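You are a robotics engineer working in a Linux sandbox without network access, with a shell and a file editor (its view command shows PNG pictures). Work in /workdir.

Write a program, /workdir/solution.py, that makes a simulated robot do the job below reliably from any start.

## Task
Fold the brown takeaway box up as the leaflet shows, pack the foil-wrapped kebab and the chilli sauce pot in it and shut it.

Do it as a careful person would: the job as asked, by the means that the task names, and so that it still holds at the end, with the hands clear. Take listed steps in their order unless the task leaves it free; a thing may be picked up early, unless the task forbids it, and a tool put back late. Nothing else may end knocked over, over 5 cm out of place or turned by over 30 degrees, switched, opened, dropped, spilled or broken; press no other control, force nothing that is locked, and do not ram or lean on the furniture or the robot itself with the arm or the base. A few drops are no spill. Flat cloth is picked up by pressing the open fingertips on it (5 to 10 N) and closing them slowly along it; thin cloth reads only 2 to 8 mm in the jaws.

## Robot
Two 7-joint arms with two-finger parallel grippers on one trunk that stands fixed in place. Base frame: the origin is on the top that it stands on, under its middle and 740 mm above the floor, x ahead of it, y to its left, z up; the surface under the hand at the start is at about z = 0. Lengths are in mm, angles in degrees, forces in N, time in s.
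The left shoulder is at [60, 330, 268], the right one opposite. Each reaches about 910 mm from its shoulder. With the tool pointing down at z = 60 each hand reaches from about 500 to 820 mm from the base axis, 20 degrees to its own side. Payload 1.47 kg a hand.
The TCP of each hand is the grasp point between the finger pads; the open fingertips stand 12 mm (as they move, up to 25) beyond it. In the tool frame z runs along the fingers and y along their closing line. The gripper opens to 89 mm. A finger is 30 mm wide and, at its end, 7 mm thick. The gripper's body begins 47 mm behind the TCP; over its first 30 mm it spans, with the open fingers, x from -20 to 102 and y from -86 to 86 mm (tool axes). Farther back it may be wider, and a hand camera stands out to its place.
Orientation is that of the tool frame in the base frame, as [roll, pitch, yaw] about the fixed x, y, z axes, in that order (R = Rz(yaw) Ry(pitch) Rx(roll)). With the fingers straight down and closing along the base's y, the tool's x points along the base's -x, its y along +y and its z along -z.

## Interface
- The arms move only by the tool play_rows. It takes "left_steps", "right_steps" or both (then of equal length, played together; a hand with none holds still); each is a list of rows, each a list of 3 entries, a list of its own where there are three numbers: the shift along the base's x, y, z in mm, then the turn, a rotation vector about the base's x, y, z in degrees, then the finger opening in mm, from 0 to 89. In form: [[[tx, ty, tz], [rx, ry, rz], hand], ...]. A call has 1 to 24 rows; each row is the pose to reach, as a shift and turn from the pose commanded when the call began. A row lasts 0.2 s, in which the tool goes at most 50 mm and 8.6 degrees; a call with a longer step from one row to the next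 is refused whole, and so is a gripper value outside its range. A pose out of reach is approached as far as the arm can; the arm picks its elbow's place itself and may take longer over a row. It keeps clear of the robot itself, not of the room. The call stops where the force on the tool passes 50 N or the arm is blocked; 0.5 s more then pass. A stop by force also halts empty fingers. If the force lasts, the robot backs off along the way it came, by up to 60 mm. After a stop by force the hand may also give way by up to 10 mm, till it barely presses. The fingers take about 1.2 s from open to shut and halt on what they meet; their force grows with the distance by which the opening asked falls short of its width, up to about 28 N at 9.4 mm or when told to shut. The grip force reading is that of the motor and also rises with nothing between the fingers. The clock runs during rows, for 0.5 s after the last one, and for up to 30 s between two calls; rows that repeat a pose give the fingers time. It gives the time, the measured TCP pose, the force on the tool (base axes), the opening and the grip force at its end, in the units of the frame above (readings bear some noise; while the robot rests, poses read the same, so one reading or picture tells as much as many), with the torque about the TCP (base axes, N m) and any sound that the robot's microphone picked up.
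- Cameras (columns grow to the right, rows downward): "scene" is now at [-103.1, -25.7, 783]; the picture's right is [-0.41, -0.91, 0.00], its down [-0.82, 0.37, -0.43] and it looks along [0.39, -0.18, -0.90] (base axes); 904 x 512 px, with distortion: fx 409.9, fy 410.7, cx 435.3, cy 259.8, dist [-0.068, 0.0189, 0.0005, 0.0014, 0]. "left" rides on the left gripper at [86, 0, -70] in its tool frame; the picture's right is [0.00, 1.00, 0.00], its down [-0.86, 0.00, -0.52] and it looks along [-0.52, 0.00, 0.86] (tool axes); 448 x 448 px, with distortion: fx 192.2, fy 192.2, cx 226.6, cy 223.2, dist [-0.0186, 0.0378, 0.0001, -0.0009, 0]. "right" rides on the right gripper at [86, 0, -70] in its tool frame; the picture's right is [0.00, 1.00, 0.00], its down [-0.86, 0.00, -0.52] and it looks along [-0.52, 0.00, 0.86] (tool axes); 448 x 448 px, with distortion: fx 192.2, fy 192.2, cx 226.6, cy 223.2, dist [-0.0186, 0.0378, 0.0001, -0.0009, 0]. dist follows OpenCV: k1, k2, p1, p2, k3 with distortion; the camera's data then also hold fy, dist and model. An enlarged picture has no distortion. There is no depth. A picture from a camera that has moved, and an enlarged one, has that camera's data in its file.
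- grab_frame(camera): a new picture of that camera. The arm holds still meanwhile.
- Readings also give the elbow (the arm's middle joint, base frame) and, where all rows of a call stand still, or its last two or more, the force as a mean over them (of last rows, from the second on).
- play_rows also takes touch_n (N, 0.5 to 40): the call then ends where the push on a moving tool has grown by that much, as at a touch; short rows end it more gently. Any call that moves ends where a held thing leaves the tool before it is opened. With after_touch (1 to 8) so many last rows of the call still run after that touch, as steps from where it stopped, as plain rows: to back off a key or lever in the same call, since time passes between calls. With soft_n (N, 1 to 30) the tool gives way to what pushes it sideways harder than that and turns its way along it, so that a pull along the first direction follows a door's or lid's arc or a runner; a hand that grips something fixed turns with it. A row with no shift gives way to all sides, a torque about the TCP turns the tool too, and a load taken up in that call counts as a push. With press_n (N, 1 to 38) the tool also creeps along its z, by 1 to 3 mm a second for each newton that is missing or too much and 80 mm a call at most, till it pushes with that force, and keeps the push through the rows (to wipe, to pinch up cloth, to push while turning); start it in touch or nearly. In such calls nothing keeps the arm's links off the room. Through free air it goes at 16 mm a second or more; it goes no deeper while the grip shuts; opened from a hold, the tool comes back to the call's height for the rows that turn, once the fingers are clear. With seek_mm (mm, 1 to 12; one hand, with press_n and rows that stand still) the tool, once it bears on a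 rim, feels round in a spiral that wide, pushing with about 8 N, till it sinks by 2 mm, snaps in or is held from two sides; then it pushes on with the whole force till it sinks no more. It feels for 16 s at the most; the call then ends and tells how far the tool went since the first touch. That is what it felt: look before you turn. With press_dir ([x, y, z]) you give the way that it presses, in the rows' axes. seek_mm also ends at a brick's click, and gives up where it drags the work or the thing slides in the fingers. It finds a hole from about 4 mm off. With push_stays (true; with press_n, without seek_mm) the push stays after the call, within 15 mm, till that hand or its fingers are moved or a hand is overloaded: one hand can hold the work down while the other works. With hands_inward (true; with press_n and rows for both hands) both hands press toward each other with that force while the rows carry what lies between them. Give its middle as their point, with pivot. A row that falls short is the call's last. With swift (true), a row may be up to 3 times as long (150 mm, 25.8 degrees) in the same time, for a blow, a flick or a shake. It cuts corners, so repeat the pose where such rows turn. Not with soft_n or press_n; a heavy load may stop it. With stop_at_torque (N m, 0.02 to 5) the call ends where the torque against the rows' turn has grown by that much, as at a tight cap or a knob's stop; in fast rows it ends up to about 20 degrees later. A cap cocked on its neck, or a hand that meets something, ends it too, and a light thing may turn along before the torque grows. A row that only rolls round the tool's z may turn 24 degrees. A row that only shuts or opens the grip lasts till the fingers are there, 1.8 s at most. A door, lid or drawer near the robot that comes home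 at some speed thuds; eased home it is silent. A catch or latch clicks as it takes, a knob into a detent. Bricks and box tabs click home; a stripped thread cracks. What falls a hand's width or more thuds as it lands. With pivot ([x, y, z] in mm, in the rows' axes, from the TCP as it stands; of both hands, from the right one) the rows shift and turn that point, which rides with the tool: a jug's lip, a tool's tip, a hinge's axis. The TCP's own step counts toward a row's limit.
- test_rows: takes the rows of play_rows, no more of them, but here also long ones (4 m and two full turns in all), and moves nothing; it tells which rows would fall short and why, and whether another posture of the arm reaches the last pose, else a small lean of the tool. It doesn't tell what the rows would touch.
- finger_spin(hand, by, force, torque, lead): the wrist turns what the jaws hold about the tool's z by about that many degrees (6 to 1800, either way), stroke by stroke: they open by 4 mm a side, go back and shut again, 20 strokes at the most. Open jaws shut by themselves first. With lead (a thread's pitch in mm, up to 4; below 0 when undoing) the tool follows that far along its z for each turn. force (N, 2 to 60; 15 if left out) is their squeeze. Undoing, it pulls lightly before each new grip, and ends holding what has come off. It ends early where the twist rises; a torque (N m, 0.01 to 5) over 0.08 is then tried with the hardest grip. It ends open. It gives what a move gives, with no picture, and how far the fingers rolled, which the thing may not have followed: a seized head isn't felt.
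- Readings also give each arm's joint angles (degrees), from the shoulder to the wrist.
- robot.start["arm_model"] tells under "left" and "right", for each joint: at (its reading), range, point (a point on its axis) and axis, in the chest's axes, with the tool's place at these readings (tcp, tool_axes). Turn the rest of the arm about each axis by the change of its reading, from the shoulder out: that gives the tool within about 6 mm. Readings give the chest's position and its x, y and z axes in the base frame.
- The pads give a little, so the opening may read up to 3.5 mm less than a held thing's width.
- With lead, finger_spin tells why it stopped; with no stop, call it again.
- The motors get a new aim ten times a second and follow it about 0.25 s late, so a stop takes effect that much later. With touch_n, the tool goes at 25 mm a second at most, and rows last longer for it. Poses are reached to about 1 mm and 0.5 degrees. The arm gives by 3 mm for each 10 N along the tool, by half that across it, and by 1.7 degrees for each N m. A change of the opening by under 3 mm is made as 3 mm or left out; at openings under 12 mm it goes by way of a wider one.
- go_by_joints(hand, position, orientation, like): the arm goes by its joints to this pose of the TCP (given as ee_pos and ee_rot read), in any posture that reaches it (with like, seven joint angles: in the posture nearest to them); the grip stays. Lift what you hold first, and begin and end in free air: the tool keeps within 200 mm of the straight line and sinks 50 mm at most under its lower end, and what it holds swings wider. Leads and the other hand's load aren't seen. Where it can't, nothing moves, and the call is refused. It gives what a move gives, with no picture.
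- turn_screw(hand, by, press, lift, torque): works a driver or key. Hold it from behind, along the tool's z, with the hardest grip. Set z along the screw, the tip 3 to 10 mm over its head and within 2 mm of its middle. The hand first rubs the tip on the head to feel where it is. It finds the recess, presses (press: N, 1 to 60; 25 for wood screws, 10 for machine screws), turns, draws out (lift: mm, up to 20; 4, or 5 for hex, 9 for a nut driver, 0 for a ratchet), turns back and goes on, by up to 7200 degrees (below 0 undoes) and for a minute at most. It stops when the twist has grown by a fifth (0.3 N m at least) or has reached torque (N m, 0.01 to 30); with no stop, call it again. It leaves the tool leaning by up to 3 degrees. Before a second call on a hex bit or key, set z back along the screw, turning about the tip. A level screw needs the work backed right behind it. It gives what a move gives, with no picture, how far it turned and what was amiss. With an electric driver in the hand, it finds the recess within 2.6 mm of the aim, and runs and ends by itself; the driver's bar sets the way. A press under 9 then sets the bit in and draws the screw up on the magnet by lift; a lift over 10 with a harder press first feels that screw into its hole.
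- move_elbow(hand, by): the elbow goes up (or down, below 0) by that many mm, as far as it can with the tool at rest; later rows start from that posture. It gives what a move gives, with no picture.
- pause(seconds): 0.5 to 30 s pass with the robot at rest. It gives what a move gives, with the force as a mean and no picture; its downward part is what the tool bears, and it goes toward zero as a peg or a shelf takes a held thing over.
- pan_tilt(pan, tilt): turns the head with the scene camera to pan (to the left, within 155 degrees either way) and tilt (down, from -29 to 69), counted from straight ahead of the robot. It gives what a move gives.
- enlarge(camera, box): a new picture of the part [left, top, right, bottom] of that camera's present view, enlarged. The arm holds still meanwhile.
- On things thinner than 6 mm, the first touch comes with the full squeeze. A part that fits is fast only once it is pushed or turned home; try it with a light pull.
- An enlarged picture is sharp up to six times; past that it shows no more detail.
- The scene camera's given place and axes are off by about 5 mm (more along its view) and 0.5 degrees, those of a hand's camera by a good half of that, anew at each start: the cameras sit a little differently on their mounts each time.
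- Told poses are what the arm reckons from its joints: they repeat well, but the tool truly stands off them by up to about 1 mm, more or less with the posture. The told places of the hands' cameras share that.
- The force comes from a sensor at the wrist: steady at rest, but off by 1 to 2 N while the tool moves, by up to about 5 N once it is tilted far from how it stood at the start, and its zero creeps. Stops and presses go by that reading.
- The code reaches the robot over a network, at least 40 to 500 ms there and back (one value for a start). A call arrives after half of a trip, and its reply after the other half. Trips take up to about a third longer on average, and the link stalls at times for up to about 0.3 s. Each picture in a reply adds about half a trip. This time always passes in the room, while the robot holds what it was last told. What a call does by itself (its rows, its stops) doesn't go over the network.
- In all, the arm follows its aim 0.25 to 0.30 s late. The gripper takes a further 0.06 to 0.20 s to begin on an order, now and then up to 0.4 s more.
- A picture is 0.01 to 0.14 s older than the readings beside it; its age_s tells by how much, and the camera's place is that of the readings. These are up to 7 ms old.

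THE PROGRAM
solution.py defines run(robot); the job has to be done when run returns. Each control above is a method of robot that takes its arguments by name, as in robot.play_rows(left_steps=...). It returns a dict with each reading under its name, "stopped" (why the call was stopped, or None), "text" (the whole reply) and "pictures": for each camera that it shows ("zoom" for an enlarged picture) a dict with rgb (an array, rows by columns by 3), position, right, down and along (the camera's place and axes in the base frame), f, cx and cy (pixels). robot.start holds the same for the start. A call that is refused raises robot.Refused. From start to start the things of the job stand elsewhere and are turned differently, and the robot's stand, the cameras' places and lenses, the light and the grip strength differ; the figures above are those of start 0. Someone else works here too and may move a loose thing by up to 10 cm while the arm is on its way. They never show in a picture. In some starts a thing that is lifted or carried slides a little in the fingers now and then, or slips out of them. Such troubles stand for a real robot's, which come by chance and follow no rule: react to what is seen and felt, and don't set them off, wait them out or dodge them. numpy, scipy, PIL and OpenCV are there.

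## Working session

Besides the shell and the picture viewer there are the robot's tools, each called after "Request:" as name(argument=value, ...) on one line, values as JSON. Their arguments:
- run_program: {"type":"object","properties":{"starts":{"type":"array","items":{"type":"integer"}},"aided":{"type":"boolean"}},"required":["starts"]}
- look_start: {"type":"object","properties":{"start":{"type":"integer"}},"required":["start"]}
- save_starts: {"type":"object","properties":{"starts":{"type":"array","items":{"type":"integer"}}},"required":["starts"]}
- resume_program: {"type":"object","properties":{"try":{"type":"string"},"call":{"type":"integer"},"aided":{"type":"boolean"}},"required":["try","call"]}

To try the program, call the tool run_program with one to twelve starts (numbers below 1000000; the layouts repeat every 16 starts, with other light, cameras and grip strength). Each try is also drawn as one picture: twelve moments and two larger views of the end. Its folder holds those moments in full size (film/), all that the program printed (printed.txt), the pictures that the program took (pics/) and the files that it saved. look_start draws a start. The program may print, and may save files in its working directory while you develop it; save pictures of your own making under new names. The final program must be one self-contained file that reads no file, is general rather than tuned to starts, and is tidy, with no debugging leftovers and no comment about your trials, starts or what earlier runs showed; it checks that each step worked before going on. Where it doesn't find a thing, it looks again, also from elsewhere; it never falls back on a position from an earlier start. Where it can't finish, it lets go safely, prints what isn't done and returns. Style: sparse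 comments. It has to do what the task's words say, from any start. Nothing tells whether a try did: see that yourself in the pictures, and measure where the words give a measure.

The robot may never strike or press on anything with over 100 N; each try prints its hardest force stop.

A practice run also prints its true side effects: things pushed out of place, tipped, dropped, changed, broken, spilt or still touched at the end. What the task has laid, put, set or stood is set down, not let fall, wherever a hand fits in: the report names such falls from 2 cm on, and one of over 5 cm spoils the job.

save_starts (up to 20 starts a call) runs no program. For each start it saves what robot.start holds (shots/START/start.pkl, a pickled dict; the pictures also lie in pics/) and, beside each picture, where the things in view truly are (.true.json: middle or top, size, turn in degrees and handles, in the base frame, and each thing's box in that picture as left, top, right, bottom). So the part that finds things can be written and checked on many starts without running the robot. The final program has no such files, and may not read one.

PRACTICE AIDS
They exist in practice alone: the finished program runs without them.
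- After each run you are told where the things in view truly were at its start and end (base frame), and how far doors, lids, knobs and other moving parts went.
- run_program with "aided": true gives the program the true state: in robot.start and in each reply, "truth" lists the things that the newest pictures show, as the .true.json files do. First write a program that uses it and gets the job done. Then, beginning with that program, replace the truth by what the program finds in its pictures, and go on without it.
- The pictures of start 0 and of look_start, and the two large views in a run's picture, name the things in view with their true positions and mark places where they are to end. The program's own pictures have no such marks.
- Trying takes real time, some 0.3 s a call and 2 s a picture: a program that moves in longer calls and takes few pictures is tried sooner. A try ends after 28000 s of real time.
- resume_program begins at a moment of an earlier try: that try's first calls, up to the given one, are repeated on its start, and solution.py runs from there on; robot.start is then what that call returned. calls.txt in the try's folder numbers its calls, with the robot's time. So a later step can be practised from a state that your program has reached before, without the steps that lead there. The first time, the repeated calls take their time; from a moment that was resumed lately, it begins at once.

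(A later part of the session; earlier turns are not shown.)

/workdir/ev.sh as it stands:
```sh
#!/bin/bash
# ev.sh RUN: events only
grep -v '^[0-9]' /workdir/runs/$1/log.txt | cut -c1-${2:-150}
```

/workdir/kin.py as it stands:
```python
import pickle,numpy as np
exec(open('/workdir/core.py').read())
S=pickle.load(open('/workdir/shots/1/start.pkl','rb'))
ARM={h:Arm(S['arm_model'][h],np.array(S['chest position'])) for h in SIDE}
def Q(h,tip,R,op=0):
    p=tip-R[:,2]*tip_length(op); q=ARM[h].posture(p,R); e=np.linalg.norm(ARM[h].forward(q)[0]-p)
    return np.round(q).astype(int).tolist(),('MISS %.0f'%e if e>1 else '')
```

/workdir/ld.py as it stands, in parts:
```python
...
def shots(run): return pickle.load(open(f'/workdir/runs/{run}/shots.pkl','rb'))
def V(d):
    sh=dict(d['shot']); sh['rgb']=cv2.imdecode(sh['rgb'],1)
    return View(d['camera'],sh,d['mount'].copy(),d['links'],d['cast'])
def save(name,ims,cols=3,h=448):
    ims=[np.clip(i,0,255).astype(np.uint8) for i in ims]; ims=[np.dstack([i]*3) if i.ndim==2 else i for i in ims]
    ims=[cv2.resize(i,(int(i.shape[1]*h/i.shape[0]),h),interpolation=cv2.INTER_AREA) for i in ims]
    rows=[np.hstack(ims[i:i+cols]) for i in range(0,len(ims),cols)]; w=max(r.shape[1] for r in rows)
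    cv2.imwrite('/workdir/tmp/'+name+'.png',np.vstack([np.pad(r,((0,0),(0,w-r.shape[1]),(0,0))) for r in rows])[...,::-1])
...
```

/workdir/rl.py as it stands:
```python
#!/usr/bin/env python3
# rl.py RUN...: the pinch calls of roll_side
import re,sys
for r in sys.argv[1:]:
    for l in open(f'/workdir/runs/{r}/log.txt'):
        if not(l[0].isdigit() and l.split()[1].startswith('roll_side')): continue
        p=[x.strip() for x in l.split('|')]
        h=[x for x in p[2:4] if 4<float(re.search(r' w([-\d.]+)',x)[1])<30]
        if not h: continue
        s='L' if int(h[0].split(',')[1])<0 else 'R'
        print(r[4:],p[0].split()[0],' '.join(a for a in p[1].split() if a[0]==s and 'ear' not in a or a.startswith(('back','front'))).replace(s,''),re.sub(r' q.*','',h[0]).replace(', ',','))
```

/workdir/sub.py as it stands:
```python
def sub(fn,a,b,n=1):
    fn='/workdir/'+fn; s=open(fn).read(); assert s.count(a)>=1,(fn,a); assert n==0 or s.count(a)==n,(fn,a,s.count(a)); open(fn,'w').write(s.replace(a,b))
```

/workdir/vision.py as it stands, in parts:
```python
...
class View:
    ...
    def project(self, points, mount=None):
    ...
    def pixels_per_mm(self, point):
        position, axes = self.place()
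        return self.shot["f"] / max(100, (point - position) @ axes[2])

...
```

Request:
resume_program(try="063_start4", call=266, aided=true)

```text
start 4: the program ran to its end; ended at 754 s after 31 calls; force stops 0; side effects: none; picture: runs/066_start4/film.png
truly, at the start (base frame, mm): brown takeaway box middle [233.0, 170.0, 1.0], turned 65.0 degrees; foil-wrapped kebab middle [200.0, -164.0, 15.0], turned 83.0 degrees; brown takeaway box inside top [229.0, 171.0, 2.0], turned 65.0 degrees; chilli sauce pot middle [187.0, 456.0, 14.0], turned 82.0 degrees; brown takeaway box front wall middle [317.0, 130.0, 1.0], turned to 0.0 degrees (shut 90.0, open 0.0); brown takeaway box right front ear middle [370.0, 246.0, 1.0], turned to -0.0 degrees (shut 90.0, open 0.0); brown takeaway box left front ear middle [263.0, 16.0, 1.0], turned to -0.0 degrees (shut 90.0, open 0.0); pickle pot middle [85.0, 490.0, 14.0], turned 90.0 degrees; brown takeaway box right outer wall middle [288.0, 288.0, 1.0], turned to 0.0 degrees (shut 90.0, open 0.0); brown takeaway box right wall top middle [302.0, 318.0, 1.0], turned to 0.0 degrees (shut 90.0, open 0.0); brown takeaway box left outer wall middle [177.0, 51.0, 1.0], turned to 0.0 degrees (shut 90.0, open 0.0); brown takeaway box right inner wall middle [315.0, 347.0, 1.0], turned to 0.0 degrees (shut 90.0, open 0.0); brown takeaway box left wall top middle [164.0, 22.0, 1.0], turned to 0.0 degrees (shut 90.0, open 0.0); garlic sauce pot middle [285.0, 490.0, 14.0], turned 90.0 degrees; brown takeaway box left inner wall middle [150.0, -7.0, 1.0], turned to 0.0 degrees (shut 90.0, open 0.0); brown takeaway box back wall middle [148.0, 209.0, 1.0], turned to -0.0 degrees (shut 90.0, open 0.0)
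truly, at the end (base frame, mm): brown takeaway box middle [300.0, 3.0, 1.0], turned -90.0 degrees; foil-wrapped kebab middle [283.0, 1.0, 17.0], turned 90.0 degrees; brown takeaway box inside top [304.0, 3.0, 2.0], turned -90.0 degrees; chilli sauce pot middle [330.0, 0.0, 23.0], turned -87.0 degrees; brown takeaway box left lid wing middle [362.0, 119.0, 126.0], turned to 1.2 degrees (shut 90.0, open 0.0); brown takeaway box right lid wing middle [362.0, -112.0, 126.0], turned to 1.2 degrees (shut 90.0, open 0.0); garlic sauce pot middle [285.0, 490.0, 14.0], turned 90.0 degrees; brown takeaway box tuck flap middle [361.0, 3.0, 213.0], turned to 0.7 degrees (shut 90.0, open 0.0); brown takeaway box left wall top middle [300.0, 102.0, 61.0], turned to 87.7 degrees (shut 90.0, open 0.0); brown takeaway box right wall top middle [300.0, -96.0, 61.0], turned to 87.8 degrees (shut 90.0, open 0.0); brown takeaway box left outer wall middle [300.0, 104.0, 31.0], turned to 89.6 degrees (shut 90.0, open 0.0); brown takeaway box left inner wall middle [300.0, 99.0, 32.0], turned to 91.6 degrees (shut 90.0, open 0.0); brown takeaway box right outer wall middle [300.0, -98.0, 31.0], turned to 89.6 degrees (shut 90.0, open 0.0); brown takeaway box right inner wall middle [300.0, -93.0, 32.0], turned to 92.2 degrees (shut 90.0, open 0.0); brown takeaway box left front ear middle [264.0, 102.0, 30.0], turned to 89.6 degrees (shut 90.0, open 0.0); brown takeaway box lid middle [363.0, 3.0, 123.0], turned to 0.1 degrees (shut 90.0, open 0.0)
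truly, parts that move: brown takeaway box front wall turns from 90 (shut) to 0 (open) degrees: 0 at the start, 0 to 89.7 on the way, 89.7 at the end; brown takeaway box right front ear turns from 90 (shut) to 0 (open) degrees: -0 at the start, -0 to 89.6 on the way, 89.6 at the end; brown takeaway box left front ear turns from 90 (shut) to 0 (open) degrees: -0 at the start, -0 to 89.6 on the way, 89.6 at the end; brown takeaway box right outer wall turns from 90 (shut) to 0 (open) degrees: 0 at the start, 0 to 89.6 on the way, 89.6 at the end; brown takeaway box right wall top turns from 90 (shut) to 0 (open) degrees: 0 at the start, 0 to 87.8 on the way, 87.8 at the end; brown takeaway box left outer wall turns from 90 (shut) to 0 (open) degrees: 0 at the start, 0 to 89.6 on the way, 89.6 at the end; brown takeaway box right inner wall turns from 90 (shut) to 0 (open) degrees: 0 at the start, 0 to 92.2 on the way, 92.2 at the end; brown takeaway box left wall top turns from 90 (shut) to 0 (open) degrees: 0 at the start, 0 to 87.7 on the way, 87.7 at the end
293 {'name': 'chilli sauce pot', 'centre': [330.0, 0.0, 23.0], 'size': [47.0, 47.0, 28.0], 'yaw': -87.0, 'tilt': 80, 'foot_top_z': [-11.0, 58.0]}
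```

```bash
cd /workdir && ./ev.sh 066_start4 130 | head -12; grep -E "^[0-9]+ |held thing" runs/066_start4/log.txt | grep -v "look\|zoom" | awk -F'|' '{ split($1,a," "); if (a[1] ~ /^\[/) printf "[%s]\n", a[5]; else { n=index($5," c["); m=index($4," w"); print a[1], substr(a[2],1,8), a[6], substr($3,1,20), substr($4,1,20), substr($4,m,6), substr($5,n) } }' | head -30; cat > tmp/a.py <<'EOF'
exec(open('/workdir/ld.py').read())
ims=[]
for run in ('066_start4','063_start4'):
  for d in shots(run):
    c=d['truth']['chilli sauce pot']
    if d['camera']!='scene' and np.linalg.norm(np.array(d['shot']['position'])-c['centre'])<260 or 'dist' not in d['shot'] and run[2]=='6':
        v=V(d); uv=v.project(np.array(c['centre'],float)); r=int(50*v.pixels_per_mm(np.array(c['centre'])))
        ims.append(cv2.getRectSubPix(v.rgb*200,(2*r,2*r),tuple(map(float,uv)))); print(run,d['n'],d['camera'],c['tilt'],end='; ')
        if len(ims)>=8: break
save('a',ims[:8],8,200)
EOF
python3 tmp/a.py
```

```text
 #269 spot chilli [ 0.5 -4.1] 
 #272 loc lr 0.0 0.0 0.0 > -0.1 0.1 0.2 [0.98]
 #278 spot chilli [-4.5 -5.7] 
 #293 loc lr -0.1 0.1 0.2 > -0.1 0.1 0.2 [0.99]
 #293 inbox [-36.   3.] chilli [6.  0.5] 
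 #296 loc lr -0.1 0.1 0.2 > -0.2 0.0 0.1 [0.98]
273 grip<swi 3.0  l [-60, -342, 300]   r [-60, 348, 300] f  w48.1  c[269.0, 382.0, 22.0] y111.0 t80
274 swing<li 3.0  l [30, -375, 300] f  r [-60, 348, 300] f  w48.1  c[269.0, 382.0, 22.0] y111.0 t80
275 line_up< 3.0  l [30, -375, 300] f  r [-60, 348, 300] f  w48.1  c[269.0, 382.0, 22.0] y111.0 t80
276 approach 3.0  l [31, -375, 100] f  r [-60, 348, 300] f  w48.1  c[269.0, 382.0, 22.0] y111.0 t80
277 pick<bri 3.0  l [30, -375, 100] f  r [-60, 348, 300] f  w48.1  c[269.0, 382.0, 22.0] y111.0 t80
279 close_on 3.0  l [36, -373, 42] f[  r [-59, 348, 300] f  w48.1  c[269.0, 382.0, 22.0] y111.0 t80
280 close_on 3.0  l [36, -373, 9] f[-  r [-59, 348, 300] f  w48.1  c[269.0, 382.0, 22.0] y111.0 t80
281 close_on 3.0  l [34, -374, 12] f[  r [-59, 348, 300] f  w48.1  c[270.0, 380.0, 21.0] y110.0 t80
282 bring<pa 3.0  l [-9, -265, 19] f[  r [-59, 348, 300] f  w48.1  c[315.0, 266.0, 32.0] y60.0 t80
283 bring<pa 3.0  l [7, -199, 71] f[-  r [-60, 348, 300] f  w48.1  c[295.0, 196.0, 83.0] y-5.0 t80
284 bring<pa 3.0  l [-33, 0, 92] f[-0  r [-60, 348, 300] f  w48.1  c[327.0, 1.0, 103.0] y-91.0 t75
285 bring<pa 3.0  l [-32, 0, 21] f[-0  r [-60, 348, 300] f  w48.1  c[327.0, 1.0, 31.0] y-91.0 t75
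286 touch<br 3.0  l [-33, 1, 13] f[-0  r [-60, 348, 300] f  w48.1  c[327.0, 0.0, 24.0] y-90.0 t75
287 bring<pa 3.0  l [-34, 0, 10] f[-0  r [-60, 348, 300] f  w48.1  c[330.0, 0.0, 23.0] y-87.0 t80
288 bring<pa 3.0  l [-33, 0, 100] f[-  r [-60, 348, 300] f  w48.1  c[330.0, 0.0, 23.0] y-87.0 t80
289 retire<b 3.0  l [-32, 0, 301] f[-  r [-60, 348, 300] f  w48.1  c[330.0, 0.0, 23.0] y-87.0 t80
290 swing<re 3.0  l [-60, -342, 300]   r [-60, 348, 300] f  w48.1  c[330.0, 0.0, 23.0] y-87.0 t80
066_start4 270 scene 80; 066_start4 278 left 80; 066_start4 291 scene 80; 066_start4 294 scene 80; 063_start4 257 left 0; 063_start4 279 right 180; 063_start4 294 right 180; 063_start4 311 right 180; 
```

View /workdir/tmp/a.png

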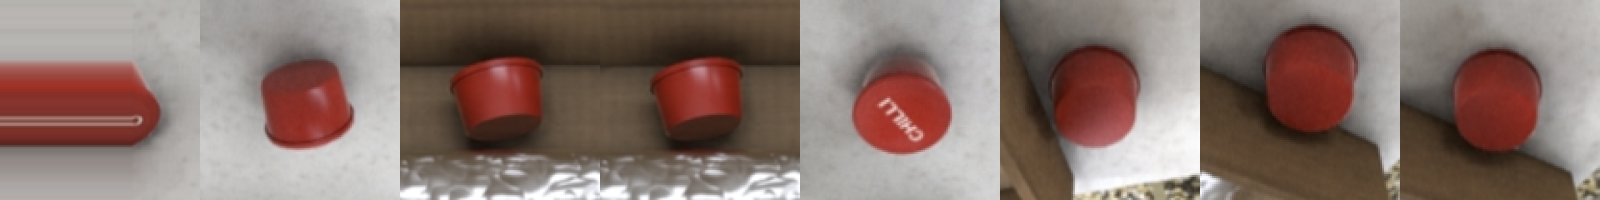

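```bash
cd /workdir && ./mk.py && grep -n "^BEGIN\|^STOP" solution.py
```

```text
1634:STOP=99999;TRIES=3
1635:BEGIN=0;END=99;CHEAT=0;DUMP=1;VERB=0;FIRST=0;STATE=''
```

Request:
run_program(starts=[29,24,21,28], aided=true)

```text
start 29: the program ran to its end; ended at 775 s after 337 calls; force stops 0; side effects: none; picture: runs/067_start29/film.png
truly, at the start (base frame, mm): brown takeaway box middle [159.0, 113.0, 1.0], turned 81.0 degrees; foil-wrapped kebab middle [184.0, -204.0, 15.0], turned 149.0 degrees; brown takeaway box inside top [155.0, 114.0, 2.0], turned 81.0 degrees; chilli sauce pot middle [178.0, 561.0, 14.0], turned -80.0 degrees; pickle pot middle [35.0, 440.0, 14.0], turned 90.0 degrees; brown takeaway box front wall middle [251.0, 98.0, 1.0], turned to 0.0 degrees (shut 90.0, open 0.0); brown takeaway box left front ear middle [230.0, -26.0, 1.0], turned to -0.0 degrees (shut 90.0, open 0.0); garlic sauce pot middle [235.0, 440.0, 14.0], turned 90.0 degrees; brown takeaway box right front ear middle [270.0, 224.0, 1.0], turned to -0.0 degrees (shut 90.0, open 0.0)
truly, at the end (base frame, mm): brown takeaway box middle [279.0, 1.0, 1.0], turned -90.0 degrees; garlic sauce pot middle [235.0, 440.0, 14.0], turned 90.0 degrees; brown takeaway box right wall top middle [280.0, -98.0, 61.0], turned to 87.7 degrees (shut 90.0, open 0.0); brown takeaway box left wall top middle [279.0, 99.0, 61.0], turned to 88.0 degrees (shut 90.0, open 0.0); brown takeaway box right outer wall middle [280.0, -100.0, 31.0], turned to 89.6 degrees (shut 90.0, open 0.0); brown takeaway box right inner wall middle [280.0, -95.0, 32.0], turned to 91.6 degrees (shut 90.0, open 0.0); brown takeaway box right lid wing middle [278.0, -91.0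, 36.0], turned to 93.4 degrees (shut 90.0, open 0.0); brown takeaway box left outer wall middle [279.0, 102.0, 31.0], turned to 89.6 degrees (shut 90.0, open 0.0); brown takeaway box left inner wall middle [279.0, 96.0, 32.0], turned to 91.4 degrees (shut 90.0, open 0.0); brown takeaway box left lid wing middle [278.0, 91.0, 36.0], turned to 94.3 degrees (shut 90.0, open 0.0); brown takeaway box right front ear middle [244.0, -98.0, 30.0], turned to 89.6 degrees (shut 90.0, open 0.0); brown takeaway box left front ear middle [244.0, 99.0, 30.0], turned to 89.6 degrees (shut 90.0, open 0.0); brown takeaway box lid middle [280.0, 1.0, 59.0], turned to 90.9 degrees (shut 90.0, open 0.0); brown takeaway box back wall middle [342.0, 1.0, 31.0], turned to 91.0 degrees (shut 90.0, open 0.0)
truly, parts that move: brown takeaway box front wall turns from 90 (shut) to 0 (open) degrees: 0 at the start, 0 to 150.7 on the way, 89.4 at the end; brown takeaway box left front ear turns from 90 (shut) to 0 (open) degrees: -0 at the start, -24.3 to 152.5 on the way, 89.6 at the end; brown takeaway box right front ear turns from 90 (shut) to 0 (open) degrees: -0 at the start, -24.3 to 153.5 on the way, 89.6 at the end; brown takeaway box right inner wall turns from 90 (shut) to 0 (open) degrees: 0 at the start, 0 to 105.9 on the way, 91.6 at the end; brown takeaway box right wall top turns from 90 (shut) to 0 (open) degrees: 0 at the start, -0.2 to 103 on the way, 87.7 at the end; brown takeaway box right outer wall turns from 90 (shut) to 0 (open) degrees: 0 at the start, -1.8 to 90.4 on the way, 89.6 at the end; brown takeaway box right back ear turns from 90 (shut) to 0 (open) degrees: 0 at the start, -27.5 to 152.1 on the way, 89.6 at the end; brown takeaway box left inner wall turns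 from 90 (shut) to 0 (open) degrees: 0 at the start, 0 to 105.7 on the way, 91.4 at the end
DONE #337 t775

start 24: the program ran to its end; ended at 778 s after 331 calls; force stops 0; side effects: none; picture: runs/067_start24/film.png
truly, at the start (base frame, mm): brown takeaway box middle [217.0, -112.0, 1.0], turned 58.0 degrees; foil-wrapped kebab middle [285.0, -443.0, 15.0], turned 137.0 degrees; brown takeaway box inside top [213.0, -110.0, 2.0], turned 58.0 degrees; chilli sauce pot middle [171.0, 158.0, 14.0], turned -98.0 degrees; brown takeaway box right front ear middle [362.0, -53.0, 1.0], turned to -0.0 degrees (shut 90.0, open 0.0); tea strainer middle [15.0, -965.0, 22.0], turned 90.0 degrees; brown takeaway box right inner wall middle [320.0, 54.0, 1.0], turned to 0.0 degrees (shut 90.0, open 0.0); brown takeaway box right wall top middle [303.0, 26.0, 1.0], turned to 0.0 degrees (shut 90.0, open 0.0); brown takeaway box right outer wall middle [286.0, -1.0, 1.0], turned to 0.0 degrees (shut 90.0, open 0.0); brown takeaway box front wall middle [296.0, -161.0, 1.0], turned to 0.0 degrees (shut 90.0, open 0.0); green teapot middle [125.0, -1040.0, 32.0], turned 100.0 degrees; samovar leaflet middle [-194.0, -1010.0, 133.0], turned 90.0 degrees; garlic sauce pot middle [285.0, 190.0, 14.0], turned 90.0 degrees; brown takeaway box right back ear middle [206.0, 44.0, 1.0], turned to 0.0 degrees (shut 90.0, open 0.0)
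truly, at the end (base frame, mm): brown takeaway box middle [298.0, -26.0, 1.0], turned -90.0 degrees; garlic sauce pot middle [285.0, 190.0, 14.0], turned 90.0 degrees; brown takeaway box right wall top middle [298.0, -125.0, 61.0], turned to 88.3 degrees (shut 90.0, open 0.0); brown takeaway box right outer wall middle [298.0, -127.0, 31.0], turned to 89.6 degrees (shut 90.0, open 0.0); brown takeaway box right lid wing middle [297.0, -118.0, 36.0], turned to 93.0 degrees (shut 90.0, open 0.0); brown takeaway box right inner wall middle [298.0, -122.0, 32.0], turned to 91.0 degrees (shut 90.0, open 0.0); brown takeaway box left wall top middle [297.0, 73.0, 61.0], turned to 88.9 degrees (shut 90.0, open 0.0); brown takeaway box right front ear middle [262.0, -125.0, 30.0], turned to 89.6 degrees (shut 90.0, open 0.0); brown takeaway box left outer wall middle [297.0, 75.0, 31.0], turned to 89.6 degrees (shut 90.0, open 0.0); brown takeaway box left inner wall middle [297.0, 70.0, 32.0], turned to 90.4 degrees (shut 90.0, open 0.0); brown takeaway box left lid wing middle [296.0, 65.0, 36.0], turned to 92.7 degrees (shut 90.0, open 0.0); brown takeaway box left front ear middle [262.0, 72.0, 30.0], turned to 89.6 degrees (shut 90.0, open 0.0); brown takeaway box lid middle [298.0, -26.0, 59.0], turned to 90.9 degrees (shut 90.0, open 0.0); brown takeaway box back wall middle [361.0, -26.0, 31.0], turned to 90.9 degrees (shut 90.0, open 0.0); pickle pot middle [85.0, 190.0, 14.0], turned 90.0 degrees
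truly, parts that move: brown takeaway box right front ear turns from 90 (shut) to 0 (open) degrees: -0 at the start, -23.4 to 151.6 on the way, 89.6 at the end; brown takeaway box right inner wall turns from 90 (shut) to 0 (open) degrees: 0 at the start, 0 to 104.8 on the way, 91 at the end; brown takeaway box right wall top turns from 90 (shut) to 0 (open) degrees: 0 at the start, 0 to 103.3 on the way, 88.3 at the end; brown takeaway box right outer wall turns from 90 (shut) to 0 (open) degrees: 0 at the start, 0 to 90.4 on the way, 89.6 at the end; brown takeaway box front wall turns from 90 (shut) to 0 (open) degrees: 0 at the start, 0 to 150.4 on the way, 89.4 at the end; brown takeaway box right back ear turns from 90 (shut) to 0 (open) degrees: 0 at the start, -27.6 to 152.9 on the way, 89.6 at the end; brown takeaway box left front ear turns from 90 (shut) to 0 (open) degrees: -0 at the start, -23.4 to 152.8 on the way, 89.6 at the end; brown takeaway box left outer wall turns from 90 (shut) to 0 (open) degrees: 0 at the start, -1.6 to 90.4 on the way, 89.6 at the end
DONE #331 t777

start 21: the program ran to its end; ended at 826 s after 332 calls; force stops 0; side effects: none; picture: runs/067_start21/film.png
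truly, at the start (base frame, mm): brown takeaway box middle [240.0, 123.0, 1.0], turned 81.0 degrees; foil-wrapped kebab middle [324.0, -135.0, 15.0], turned -71.0 degrees; brown takeaway box inside top [236.0, 124.0, 2.0], turned 81.0 degrees; chilli sauce pot middle [198.0, 460.0, 14.0], turned -21.0 degrees; brown takeaway box front wall middle [332.0, 109.0, 1.0], turned to 0.0 degrees (shut 90.0, open 0.0); pickle pot middle [85.0, 490.0, 14.0], turned 90.0 degrees; brown takeaway box left front ear middle [311.0, -16.0, 1.0], turned to -0.0 degrees (shut 90.0, open 0.0); brown takeaway box right front ear middle [351.0, 234.0, 1.0], turned to -0.0 degrees (shut 90.0, open 0.0); brown takeaway box left outer wall middle [219.0, -6.0, 1.0], turned to 0.0 degrees (shut 90.0, open 0.0); garlic sauce pot middle [285.0, 490.0, 14.0], turned 90.0 degrees; brown takeaway box left wall top middle [214.0, -38.0, 1.0], turned to 0.0 degrees (shut 90.0, open 0.0); brown takeaway box right outer wall middle [261.0, 253.0, 1.0], turned to 0.0 degrees (shut 90.0, open 0.0); brown takeaway box left inner wall middle [209.0, -69.0, 1.0], turned to 0.0 degrees (shut 90.0, open 0.0); brown takeaway box right wall top middle [266.0, 285.0, 1.0], turned to 0.0 degrees (shut 90.0, open 0.0); brown takeaway box right inner wall middle [271.0, 316.0, 1.0], turned to 0.0 degrees (shut 90.0, open 0.0); brown takeaway box back wall middle [148.0, 138.0, 1.0], turned to -0.0 degrees (shut 90.0, open 0.0)
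truly, at the end (base frame, mm): brown takeaway box middle [296.0, 1.0, 1.0], turned -91.0 degrees; garlic sauce pot middle [285.0, 490.0, 14.0], turned 90.0 degrees; brown takeaway box right wall top middle [295.0, -98.0, 61.0], turned to 88.3 degrees (shut 90.0, open 0.0); brown takeaway box left wall top middle [298.0, 100.0, 61.0], turned to 87.9 degrees (shut 90.0, open 0.0); brown takeaway box right outer wall middle [295.0, -100.0, 31.0], turned to 89.6 degrees (shut 90.0, open 0.0); brown takeaway box right lid wing middle [293.0, -90.0, 36.0], turned to 93.4 degrees (shut 90.0, open 0.0); brown takeaway box right inner wall middle [295.0, -95.0, 32.0], turned to 91.0 degrees (shut 90.0, open 0.0); brown takeaway box left outer wall middle [298.0, 102.0, 31.0], turned to 89.6 degrees (shut 90.0, open 0.0); brown takeaway box left lid wing middle [296.0, 92.0, 36.0], turned to 93.3 degrees (shut 90.0, open 0.0); brown takeaway box left inner wall middle [298.0, 97.0, 32.0], turned to 91.5 degrees (shut 90.0, open 0.0); brown takeaway box right front ear middle [259.0, -97.0, 30.0], turned to 89.6 degrees (shut 90.0, open 0.0); brown takeaway box left front ear middle [262.0, 100.0, 30.0], turned to 89.6 degrees (shut 90.0, open 0.0); brown takeaway box lid middle [296.0, 1.0, 59.0], turned to 90.8 degrees (shut 90.0, open 0.0); pickle pot middle [85.0, 490.0, 14.0], turned 90.0 degrees; brown takeaway box back wall middle [359.0, 0.0, 31.0], turned to 91.0 degrees (shut 90.0, open 0.0)
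truly, parts that move: brown takeaway box front wall turns from 90 (shut) to 0 (open) degrees: 0 at the start, 0 to 149.8 on the way, 89.3 at the end; brown takeaway box left front ear turns from 90 (shut) to 0 (open) degrees: -0 at the start, -21.8 to 151.5 on the way, 89.6 at the end; brown takeaway box right front ear turns from 90 (shut) to 0 (open) degrees: -0 at the start, -21.8 to 152.7 on the way, 89.6 at the end; brown takeaway box left outer wall turns from 90 (shut) to 0 (open) degrees: 0 at the start, 0 to 90.4 on the way, 89.6 at the end; brown takeaway box left wall top turns from 90 (shut) to 0 (open) degrees: 0 at the start, 0 to 103.2 on the way, 87.9 at the end; brown takeaway box right outer wall turns from 90 (shut) to 0 (open) degrees: 0 at the start, -2.5 to 90.4 on the way, 89.6 at the end; brown takeaway box left inner wall turns from 90 (shut) to 0 (open) degrees: 0 at the start, 0 to 105.4 on the way, 91.5 at the end; brown takeaway box right wall top turns from 90 (shut) to 0 (open) degrees: 0 at the start, -0.2 to 102 on the way, 88.3 at the end
DONE #332 t824

start 28: the program ran to its end; ended at 883 s after 320 calls; force stops 0; side effects: none; picture: runs/067_start28/film.png
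truly, at the start (base frame, mm): brown takeaway box middle [203.0, -92.0, 1.0], turned 62.0 degrees; foil-wrapped kebab middle [189.0, -533.0, 15.0], turned 73.0 degrees; brown takeaway box inside top [200.0, -90.0, 2.0], turned 62.0 degrees; chilli sauce pot middle [164.0, 214.0, 14.0], turned -69.0 degrees; brown takeaway box right front ear middle [345.0, -24.0, 1.0], turned to -0.0 degrees (shut 90.0, open 0.0); brown takeaway box front wall middle [285.0, -136.0, 1.0], turned to 0.0 degrees (shut 90.0, open 0.0); brown takeaway box right outer wall middle [266.0, 23.0, 1.0], turned to 0.0 degrees (shut 90.0, open 0.0); brown takeaway box right wall top middle [281.0, 52.0, 1.0], turned to 0.0 degrees (shut 90.0, open 0.0); brown takeaway box right inner wall middle [296.0, 80.0, 1.0], turned to 0.0 degrees (shut 90.0, open 0.0); brown takeaway box left front ear middle [224.0, -247.0, 1.0], turned to -0.0 degrees (shut 90.0, open 0.0); tea strainer middle [15.0, -965.0, 22.0], turned 90.0 degrees; garlic sauce pot middle [285.0, 190.0, 14.0], turned 90.0 degrees; brown takeaway box right back ear middle [183.0, 63.0, 1.0], turned to 0.0 degrees (shut 90.0, open 0.0); brown takeaway box back wall middle [121.0, -48.0, 1.0], turned to -0.0 degrees (shut 90.0, open 0.0); brown takeaway box left outer wall middle [141.0, -207.0, 1.0], turned to 0.0 degrees (shut 90.0, open 0.0); green teapot middle [125.0, -1040.0, 32.0], turned 100.0 degrees
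truly, at the end (base frame, mm): brown takeaway box middle [296.0, -23.0, 1.0], turned -89.0 degrees; garlic sauce pot middle [285.0, 190.0, 14.0], turned 90.0 degrees; brown takeaway box right wall top middle [296.0, -122.0, 61.0], turned to 87.9 degrees (shut 90.0, open 0.0); brown takeaway box right outer wall middle [296.0, -124.0, 31.0], turned to 89.6 degrees (shut 90.0, open 0.0); brown takeaway box right lid wing middle [295.0, -115.0, 36.0], turned to 93.0 degrees (shut 90.0, open 0.0); brown takeaway box right inner wall middle [296.0, -119.0, 32.0], turned to 91.4 degrees (shut 90.0, open 0.0); brown takeaway box left wall top middle [295.0, 75.0, 61.0], turned to 89.1 degrees (shut 90.0, open 0.0); brown takeaway box right front ear middle [261.0, -122.0, 30.0], turned to 89.6 degrees (shut 90.0, open 0.0); brown takeaway box left outer wall middle [295.0, 78.0, 31.0], turned to 89.6 degrees (shut 90.0, open 0.0); brown takeaway box left inner wall middle [295.0, 72.0, 32.0], turned to 90.2 degrees (shut 90.0, open 0.0); brown takeaway box left lid wing middle [293.0, 67.0, 36.0], turned to 94.2 degrees (shut 90.0, open 0.0); brown takeaway box left front ear middle [259.0, 75.0, 30.0], turned to 89.6 degrees (shut 90.0, open 0.0); brown takeaway box lid middle [296.0, -23.0, 59.0], turned to 90.9 degrees (shut 90.0, open 0.0); brown takeaway box back wall middle [359.0, -23.0, 31.0], turned to 91.0 degrees (shut 90.0, open 0.0); pickle pot middle [85.0, 190.0, 14.0], turned 90.0 degrees
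truly, parts that move: brown takeaway box right front ear turns from 90 (shut) to 0 (open) degrees: -0 at the start, -21.1 to 153.5 on the way, 89.6 at the end; brown takeaway box front wall turns from 90 (shut) to 0 (open) degrees: 0 at the start, 0 to 149.6 on the way, 89.4 at the end; brown takeaway box right outer wall turns from 90 (shut) to 0 (open) degrees: 0 at the start, 0 to 90.4 on the way, 89.6 at the end; brown takeaway box right wall top turns from 90 (shut) to 0 (open) degrees: 0 at the start, 0 to 100.8 on the way, 87.9 at the end; brown takeaway box right inner wall turns from 90 (shut) to 0 (open) degrees: 0 at the start, 0 to 105.3 on the way, 91.4 at the end; brown takeaway box left front ear turns from 90 (shut) to 0 (open) degrees: -0 at the start, -21.1 to 152.7 on the way, 89.6 at the end; brown takeaway box right back ear turns from 90 (shut) to 0 (open) degrees: 0 at the start, -27.6 to 151.6 on the way, 89.6 at the end; brown takeaway box back wall turns from 90 (shut) to 0 (open) degrees: -0 at the start, -1.2 to 151.6 on the way, 91 at the end
DONE #320 t880
```

```bash
cd /workdir && ls && wc -l core.py vision.py steps.py job.py main.py dev.py && cat mk.py && cat main.py
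```

```text
__pycache__
cam.py
cl.py
coll.py
core.py
dev.py
dry.py
ev.sh
gap.py
job.py
kin.py
ld.py
lg.sh
lib0.py
main.py
mk.py
mk.sh
pics
rl.py
run.py
runs
shots
solution.py
start0
steps.py
sub.py
tmp
vision.py
  302 core.py
  346 vision.py
  335 steps.py
  649 job.py
   19 main.py
  120 dev.py
 1771 total
#!/usr/bin/env python3
# mk.py [run=044_start1 begin=5] [end=7] [cheat=1] [dump=1] [verb=1] | final
import sys,pickle,base64,zlib,py_compile
a=dict(x.split('=') for x in sys.argv[1:] if '=' in x); R=lambda n:open('/workdir/'+n).read()
src=R('core.py')+R('vision.py')+R('steps.py')+R('job.py')
if 'chunk' in a: src=src.replace('min(24, 170 // turn)','min(%s, 170 // turn)'%a['chunk'])
if 'final' in sys.argv: src+=R('main.py')
else:
    state='';first=0
    if 'run' in a:
        first,st=pickle.load(open('/workdir/runs/%s/states.pkl'%a['run'],'rb'))[int(a.get('state',a['begin']))]; state=base64.b64encode(zlib.compress(st)).decode(); print('resume at call',first)
    src+='\nSTOP=%s;TRIES=%s'%(a.get('stop',99999),a.get('tries',3))
    src+='\nBEGIN=%s;END=%s;CHEAT=%s;DUMP=%s;VERB=%s;FIRST=%d;STATE=%r\n'%(a.get('begin',0),a.get('end',99),a.get('cheat',0),a.get('dump',1),a.get('verb',0),first,state)+R('dev.py')
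if 'exp' in a:
    src+='\ndef run(robot):\n    j=Dev(robot); b=j.b; o=dict(b.opening),dict(b.aim); j.restore(zlib.decompress(base64.b64decode(STATE))); b.opening,b.aim=o; b.n=%s; j.box=f=b.true_box()\n    b.opening.update({h:0 for h in SIDE if b.width(h)<7})\n    def P(*a): print(*a,*[x for x in b.ang().split() if "ear" not in x],*["%%s %%s f%%s w%%.1f"%%(h[0],np.round(f.local(b.tip(h)),1).tolist(),np.round(b.force(h)@f.R,1).tolist(),b.width(h)) for h in WATCH])\n    try:\n'%a.get('at',0)+''.join('        '+l for l in R(a['exp']).splitlines(True))+"\n    except Exception: print(traceback.format_exc()[-600:])\n    open('log.txt','w').write('\\n'.join(b.log))\n    if SHOTS: pickle.dump(SHOTS,open('shots.pkl','wb'))\nWATCH=%r\n"%[h for h in ('left','right') if h[0] in a.get('watch','lr')]
open('/workdir/solution.py','w').write(src); py_compile.compile('/workdir/solution.py',doraise=True)

    def complete(self, name, stage):
        for _ in range(3):
            try:
                stage()
                return True
            except Failed as problem:
                print(f"While {name}: {problem}.")
                self.let_go()
        return False


def run(robot):
    job = Job(robot)
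    stages = job.stages()
    while stages and job.complete(*stages[0]):
        del stages[0]
    if stages:
        print("Not done: " + ", ".join(name for name, _ in stages) + ".")
```

```bash
cd /workdir && ./mk.py final && wc -l solution.py && tail -25 solution.py && grep -n "truth\|open(\|pickle" solution.py | head
```

```text
1651 solution.py
        release(b, self.holds.pop("rim"), self.box.at(5, self.box.side(near) * 170, 130))
        views = self.locate(*SIDE)
        self.folds.update(lid=90, tuck=90)
        self.confirm(views, "the lid sprang open", {"lid": 50, "tuck": 43}, {"lid": 70, "tuck": 60})
        if not 53 < height < 63:
            raise Failed("the lid did not go right down")

    def complete(self, name, stage):
        for _ in range(3):
            try:
                stage()
                return True
            except Failed as problem:
                print(f"While {name}: {problem}.")
                self.let_go()
        return False


def run(robot):
    job = Job(robot)
    stages = job.stages()
    while stages and job.complete(*stages[0]):
        del stages[0]
    if stages:
        print("Not done: " + ", ".join(name for name, _ in stages) + ".")
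```

```bash
cd /workdir && ./mk.py && tail -5 solution.py | cut -c1-200 && grep -n "^BEGIN\|^STOP" solution.py && ./rl.py 067_start29 2>&1 | tail -8; ls runs | tail -8
```

```text
        else: states[END]=(b.n,j.state()); SAY('DONE #%d t%.0f'%(b.n,b.last['time_s']))
    except Exception:
        SAY(''.join(traceback.format_exc().splitlines(True)[-12:]))
    pickle.dump(states,open('states.pkl','wb')); open('log.txt','w').write('\n'.join(b.log))
    if SHOTS: pickle.dump(SHOTS,open('shots.pkl','wb'))
1634:STOP=99999;TRIES=3
1635:BEGIN=0;END=99;CHEAT=0;DUMP=1;VERB=0;FIRST=0;STATE=''
start29 168 back=89 front=90 inner=106 outer=90 walltop=75 l [38,-99,13] f[-0.1,2.8,0.6] w6.3 m[-0.01,0.08,-0.01]
start29 169 back=89 front=90 inner=92 outer=90 walltop=88 l [37,-99,11] f[2.4,0.4,11.0] w6.3 m[0.05,0.09,-0.02]
start29 198 back=89 front=90 inner=106 outer=90 walltop=74 r [38,99,14] f[-0.9,-3.1,0.6] w6.3 m[-0.03,0.12,-0.05]
start29 199 back=89 front=90 inner=92 outer=90 walltop=88 r [38,99,10] f[2.1,-0.3,9.9] w6.3 m[-0.06,0.04,-0.02]
063_start4
064_start4
065_start4
066_start4
067_start21
067_start24
067_start28
067_start29
```

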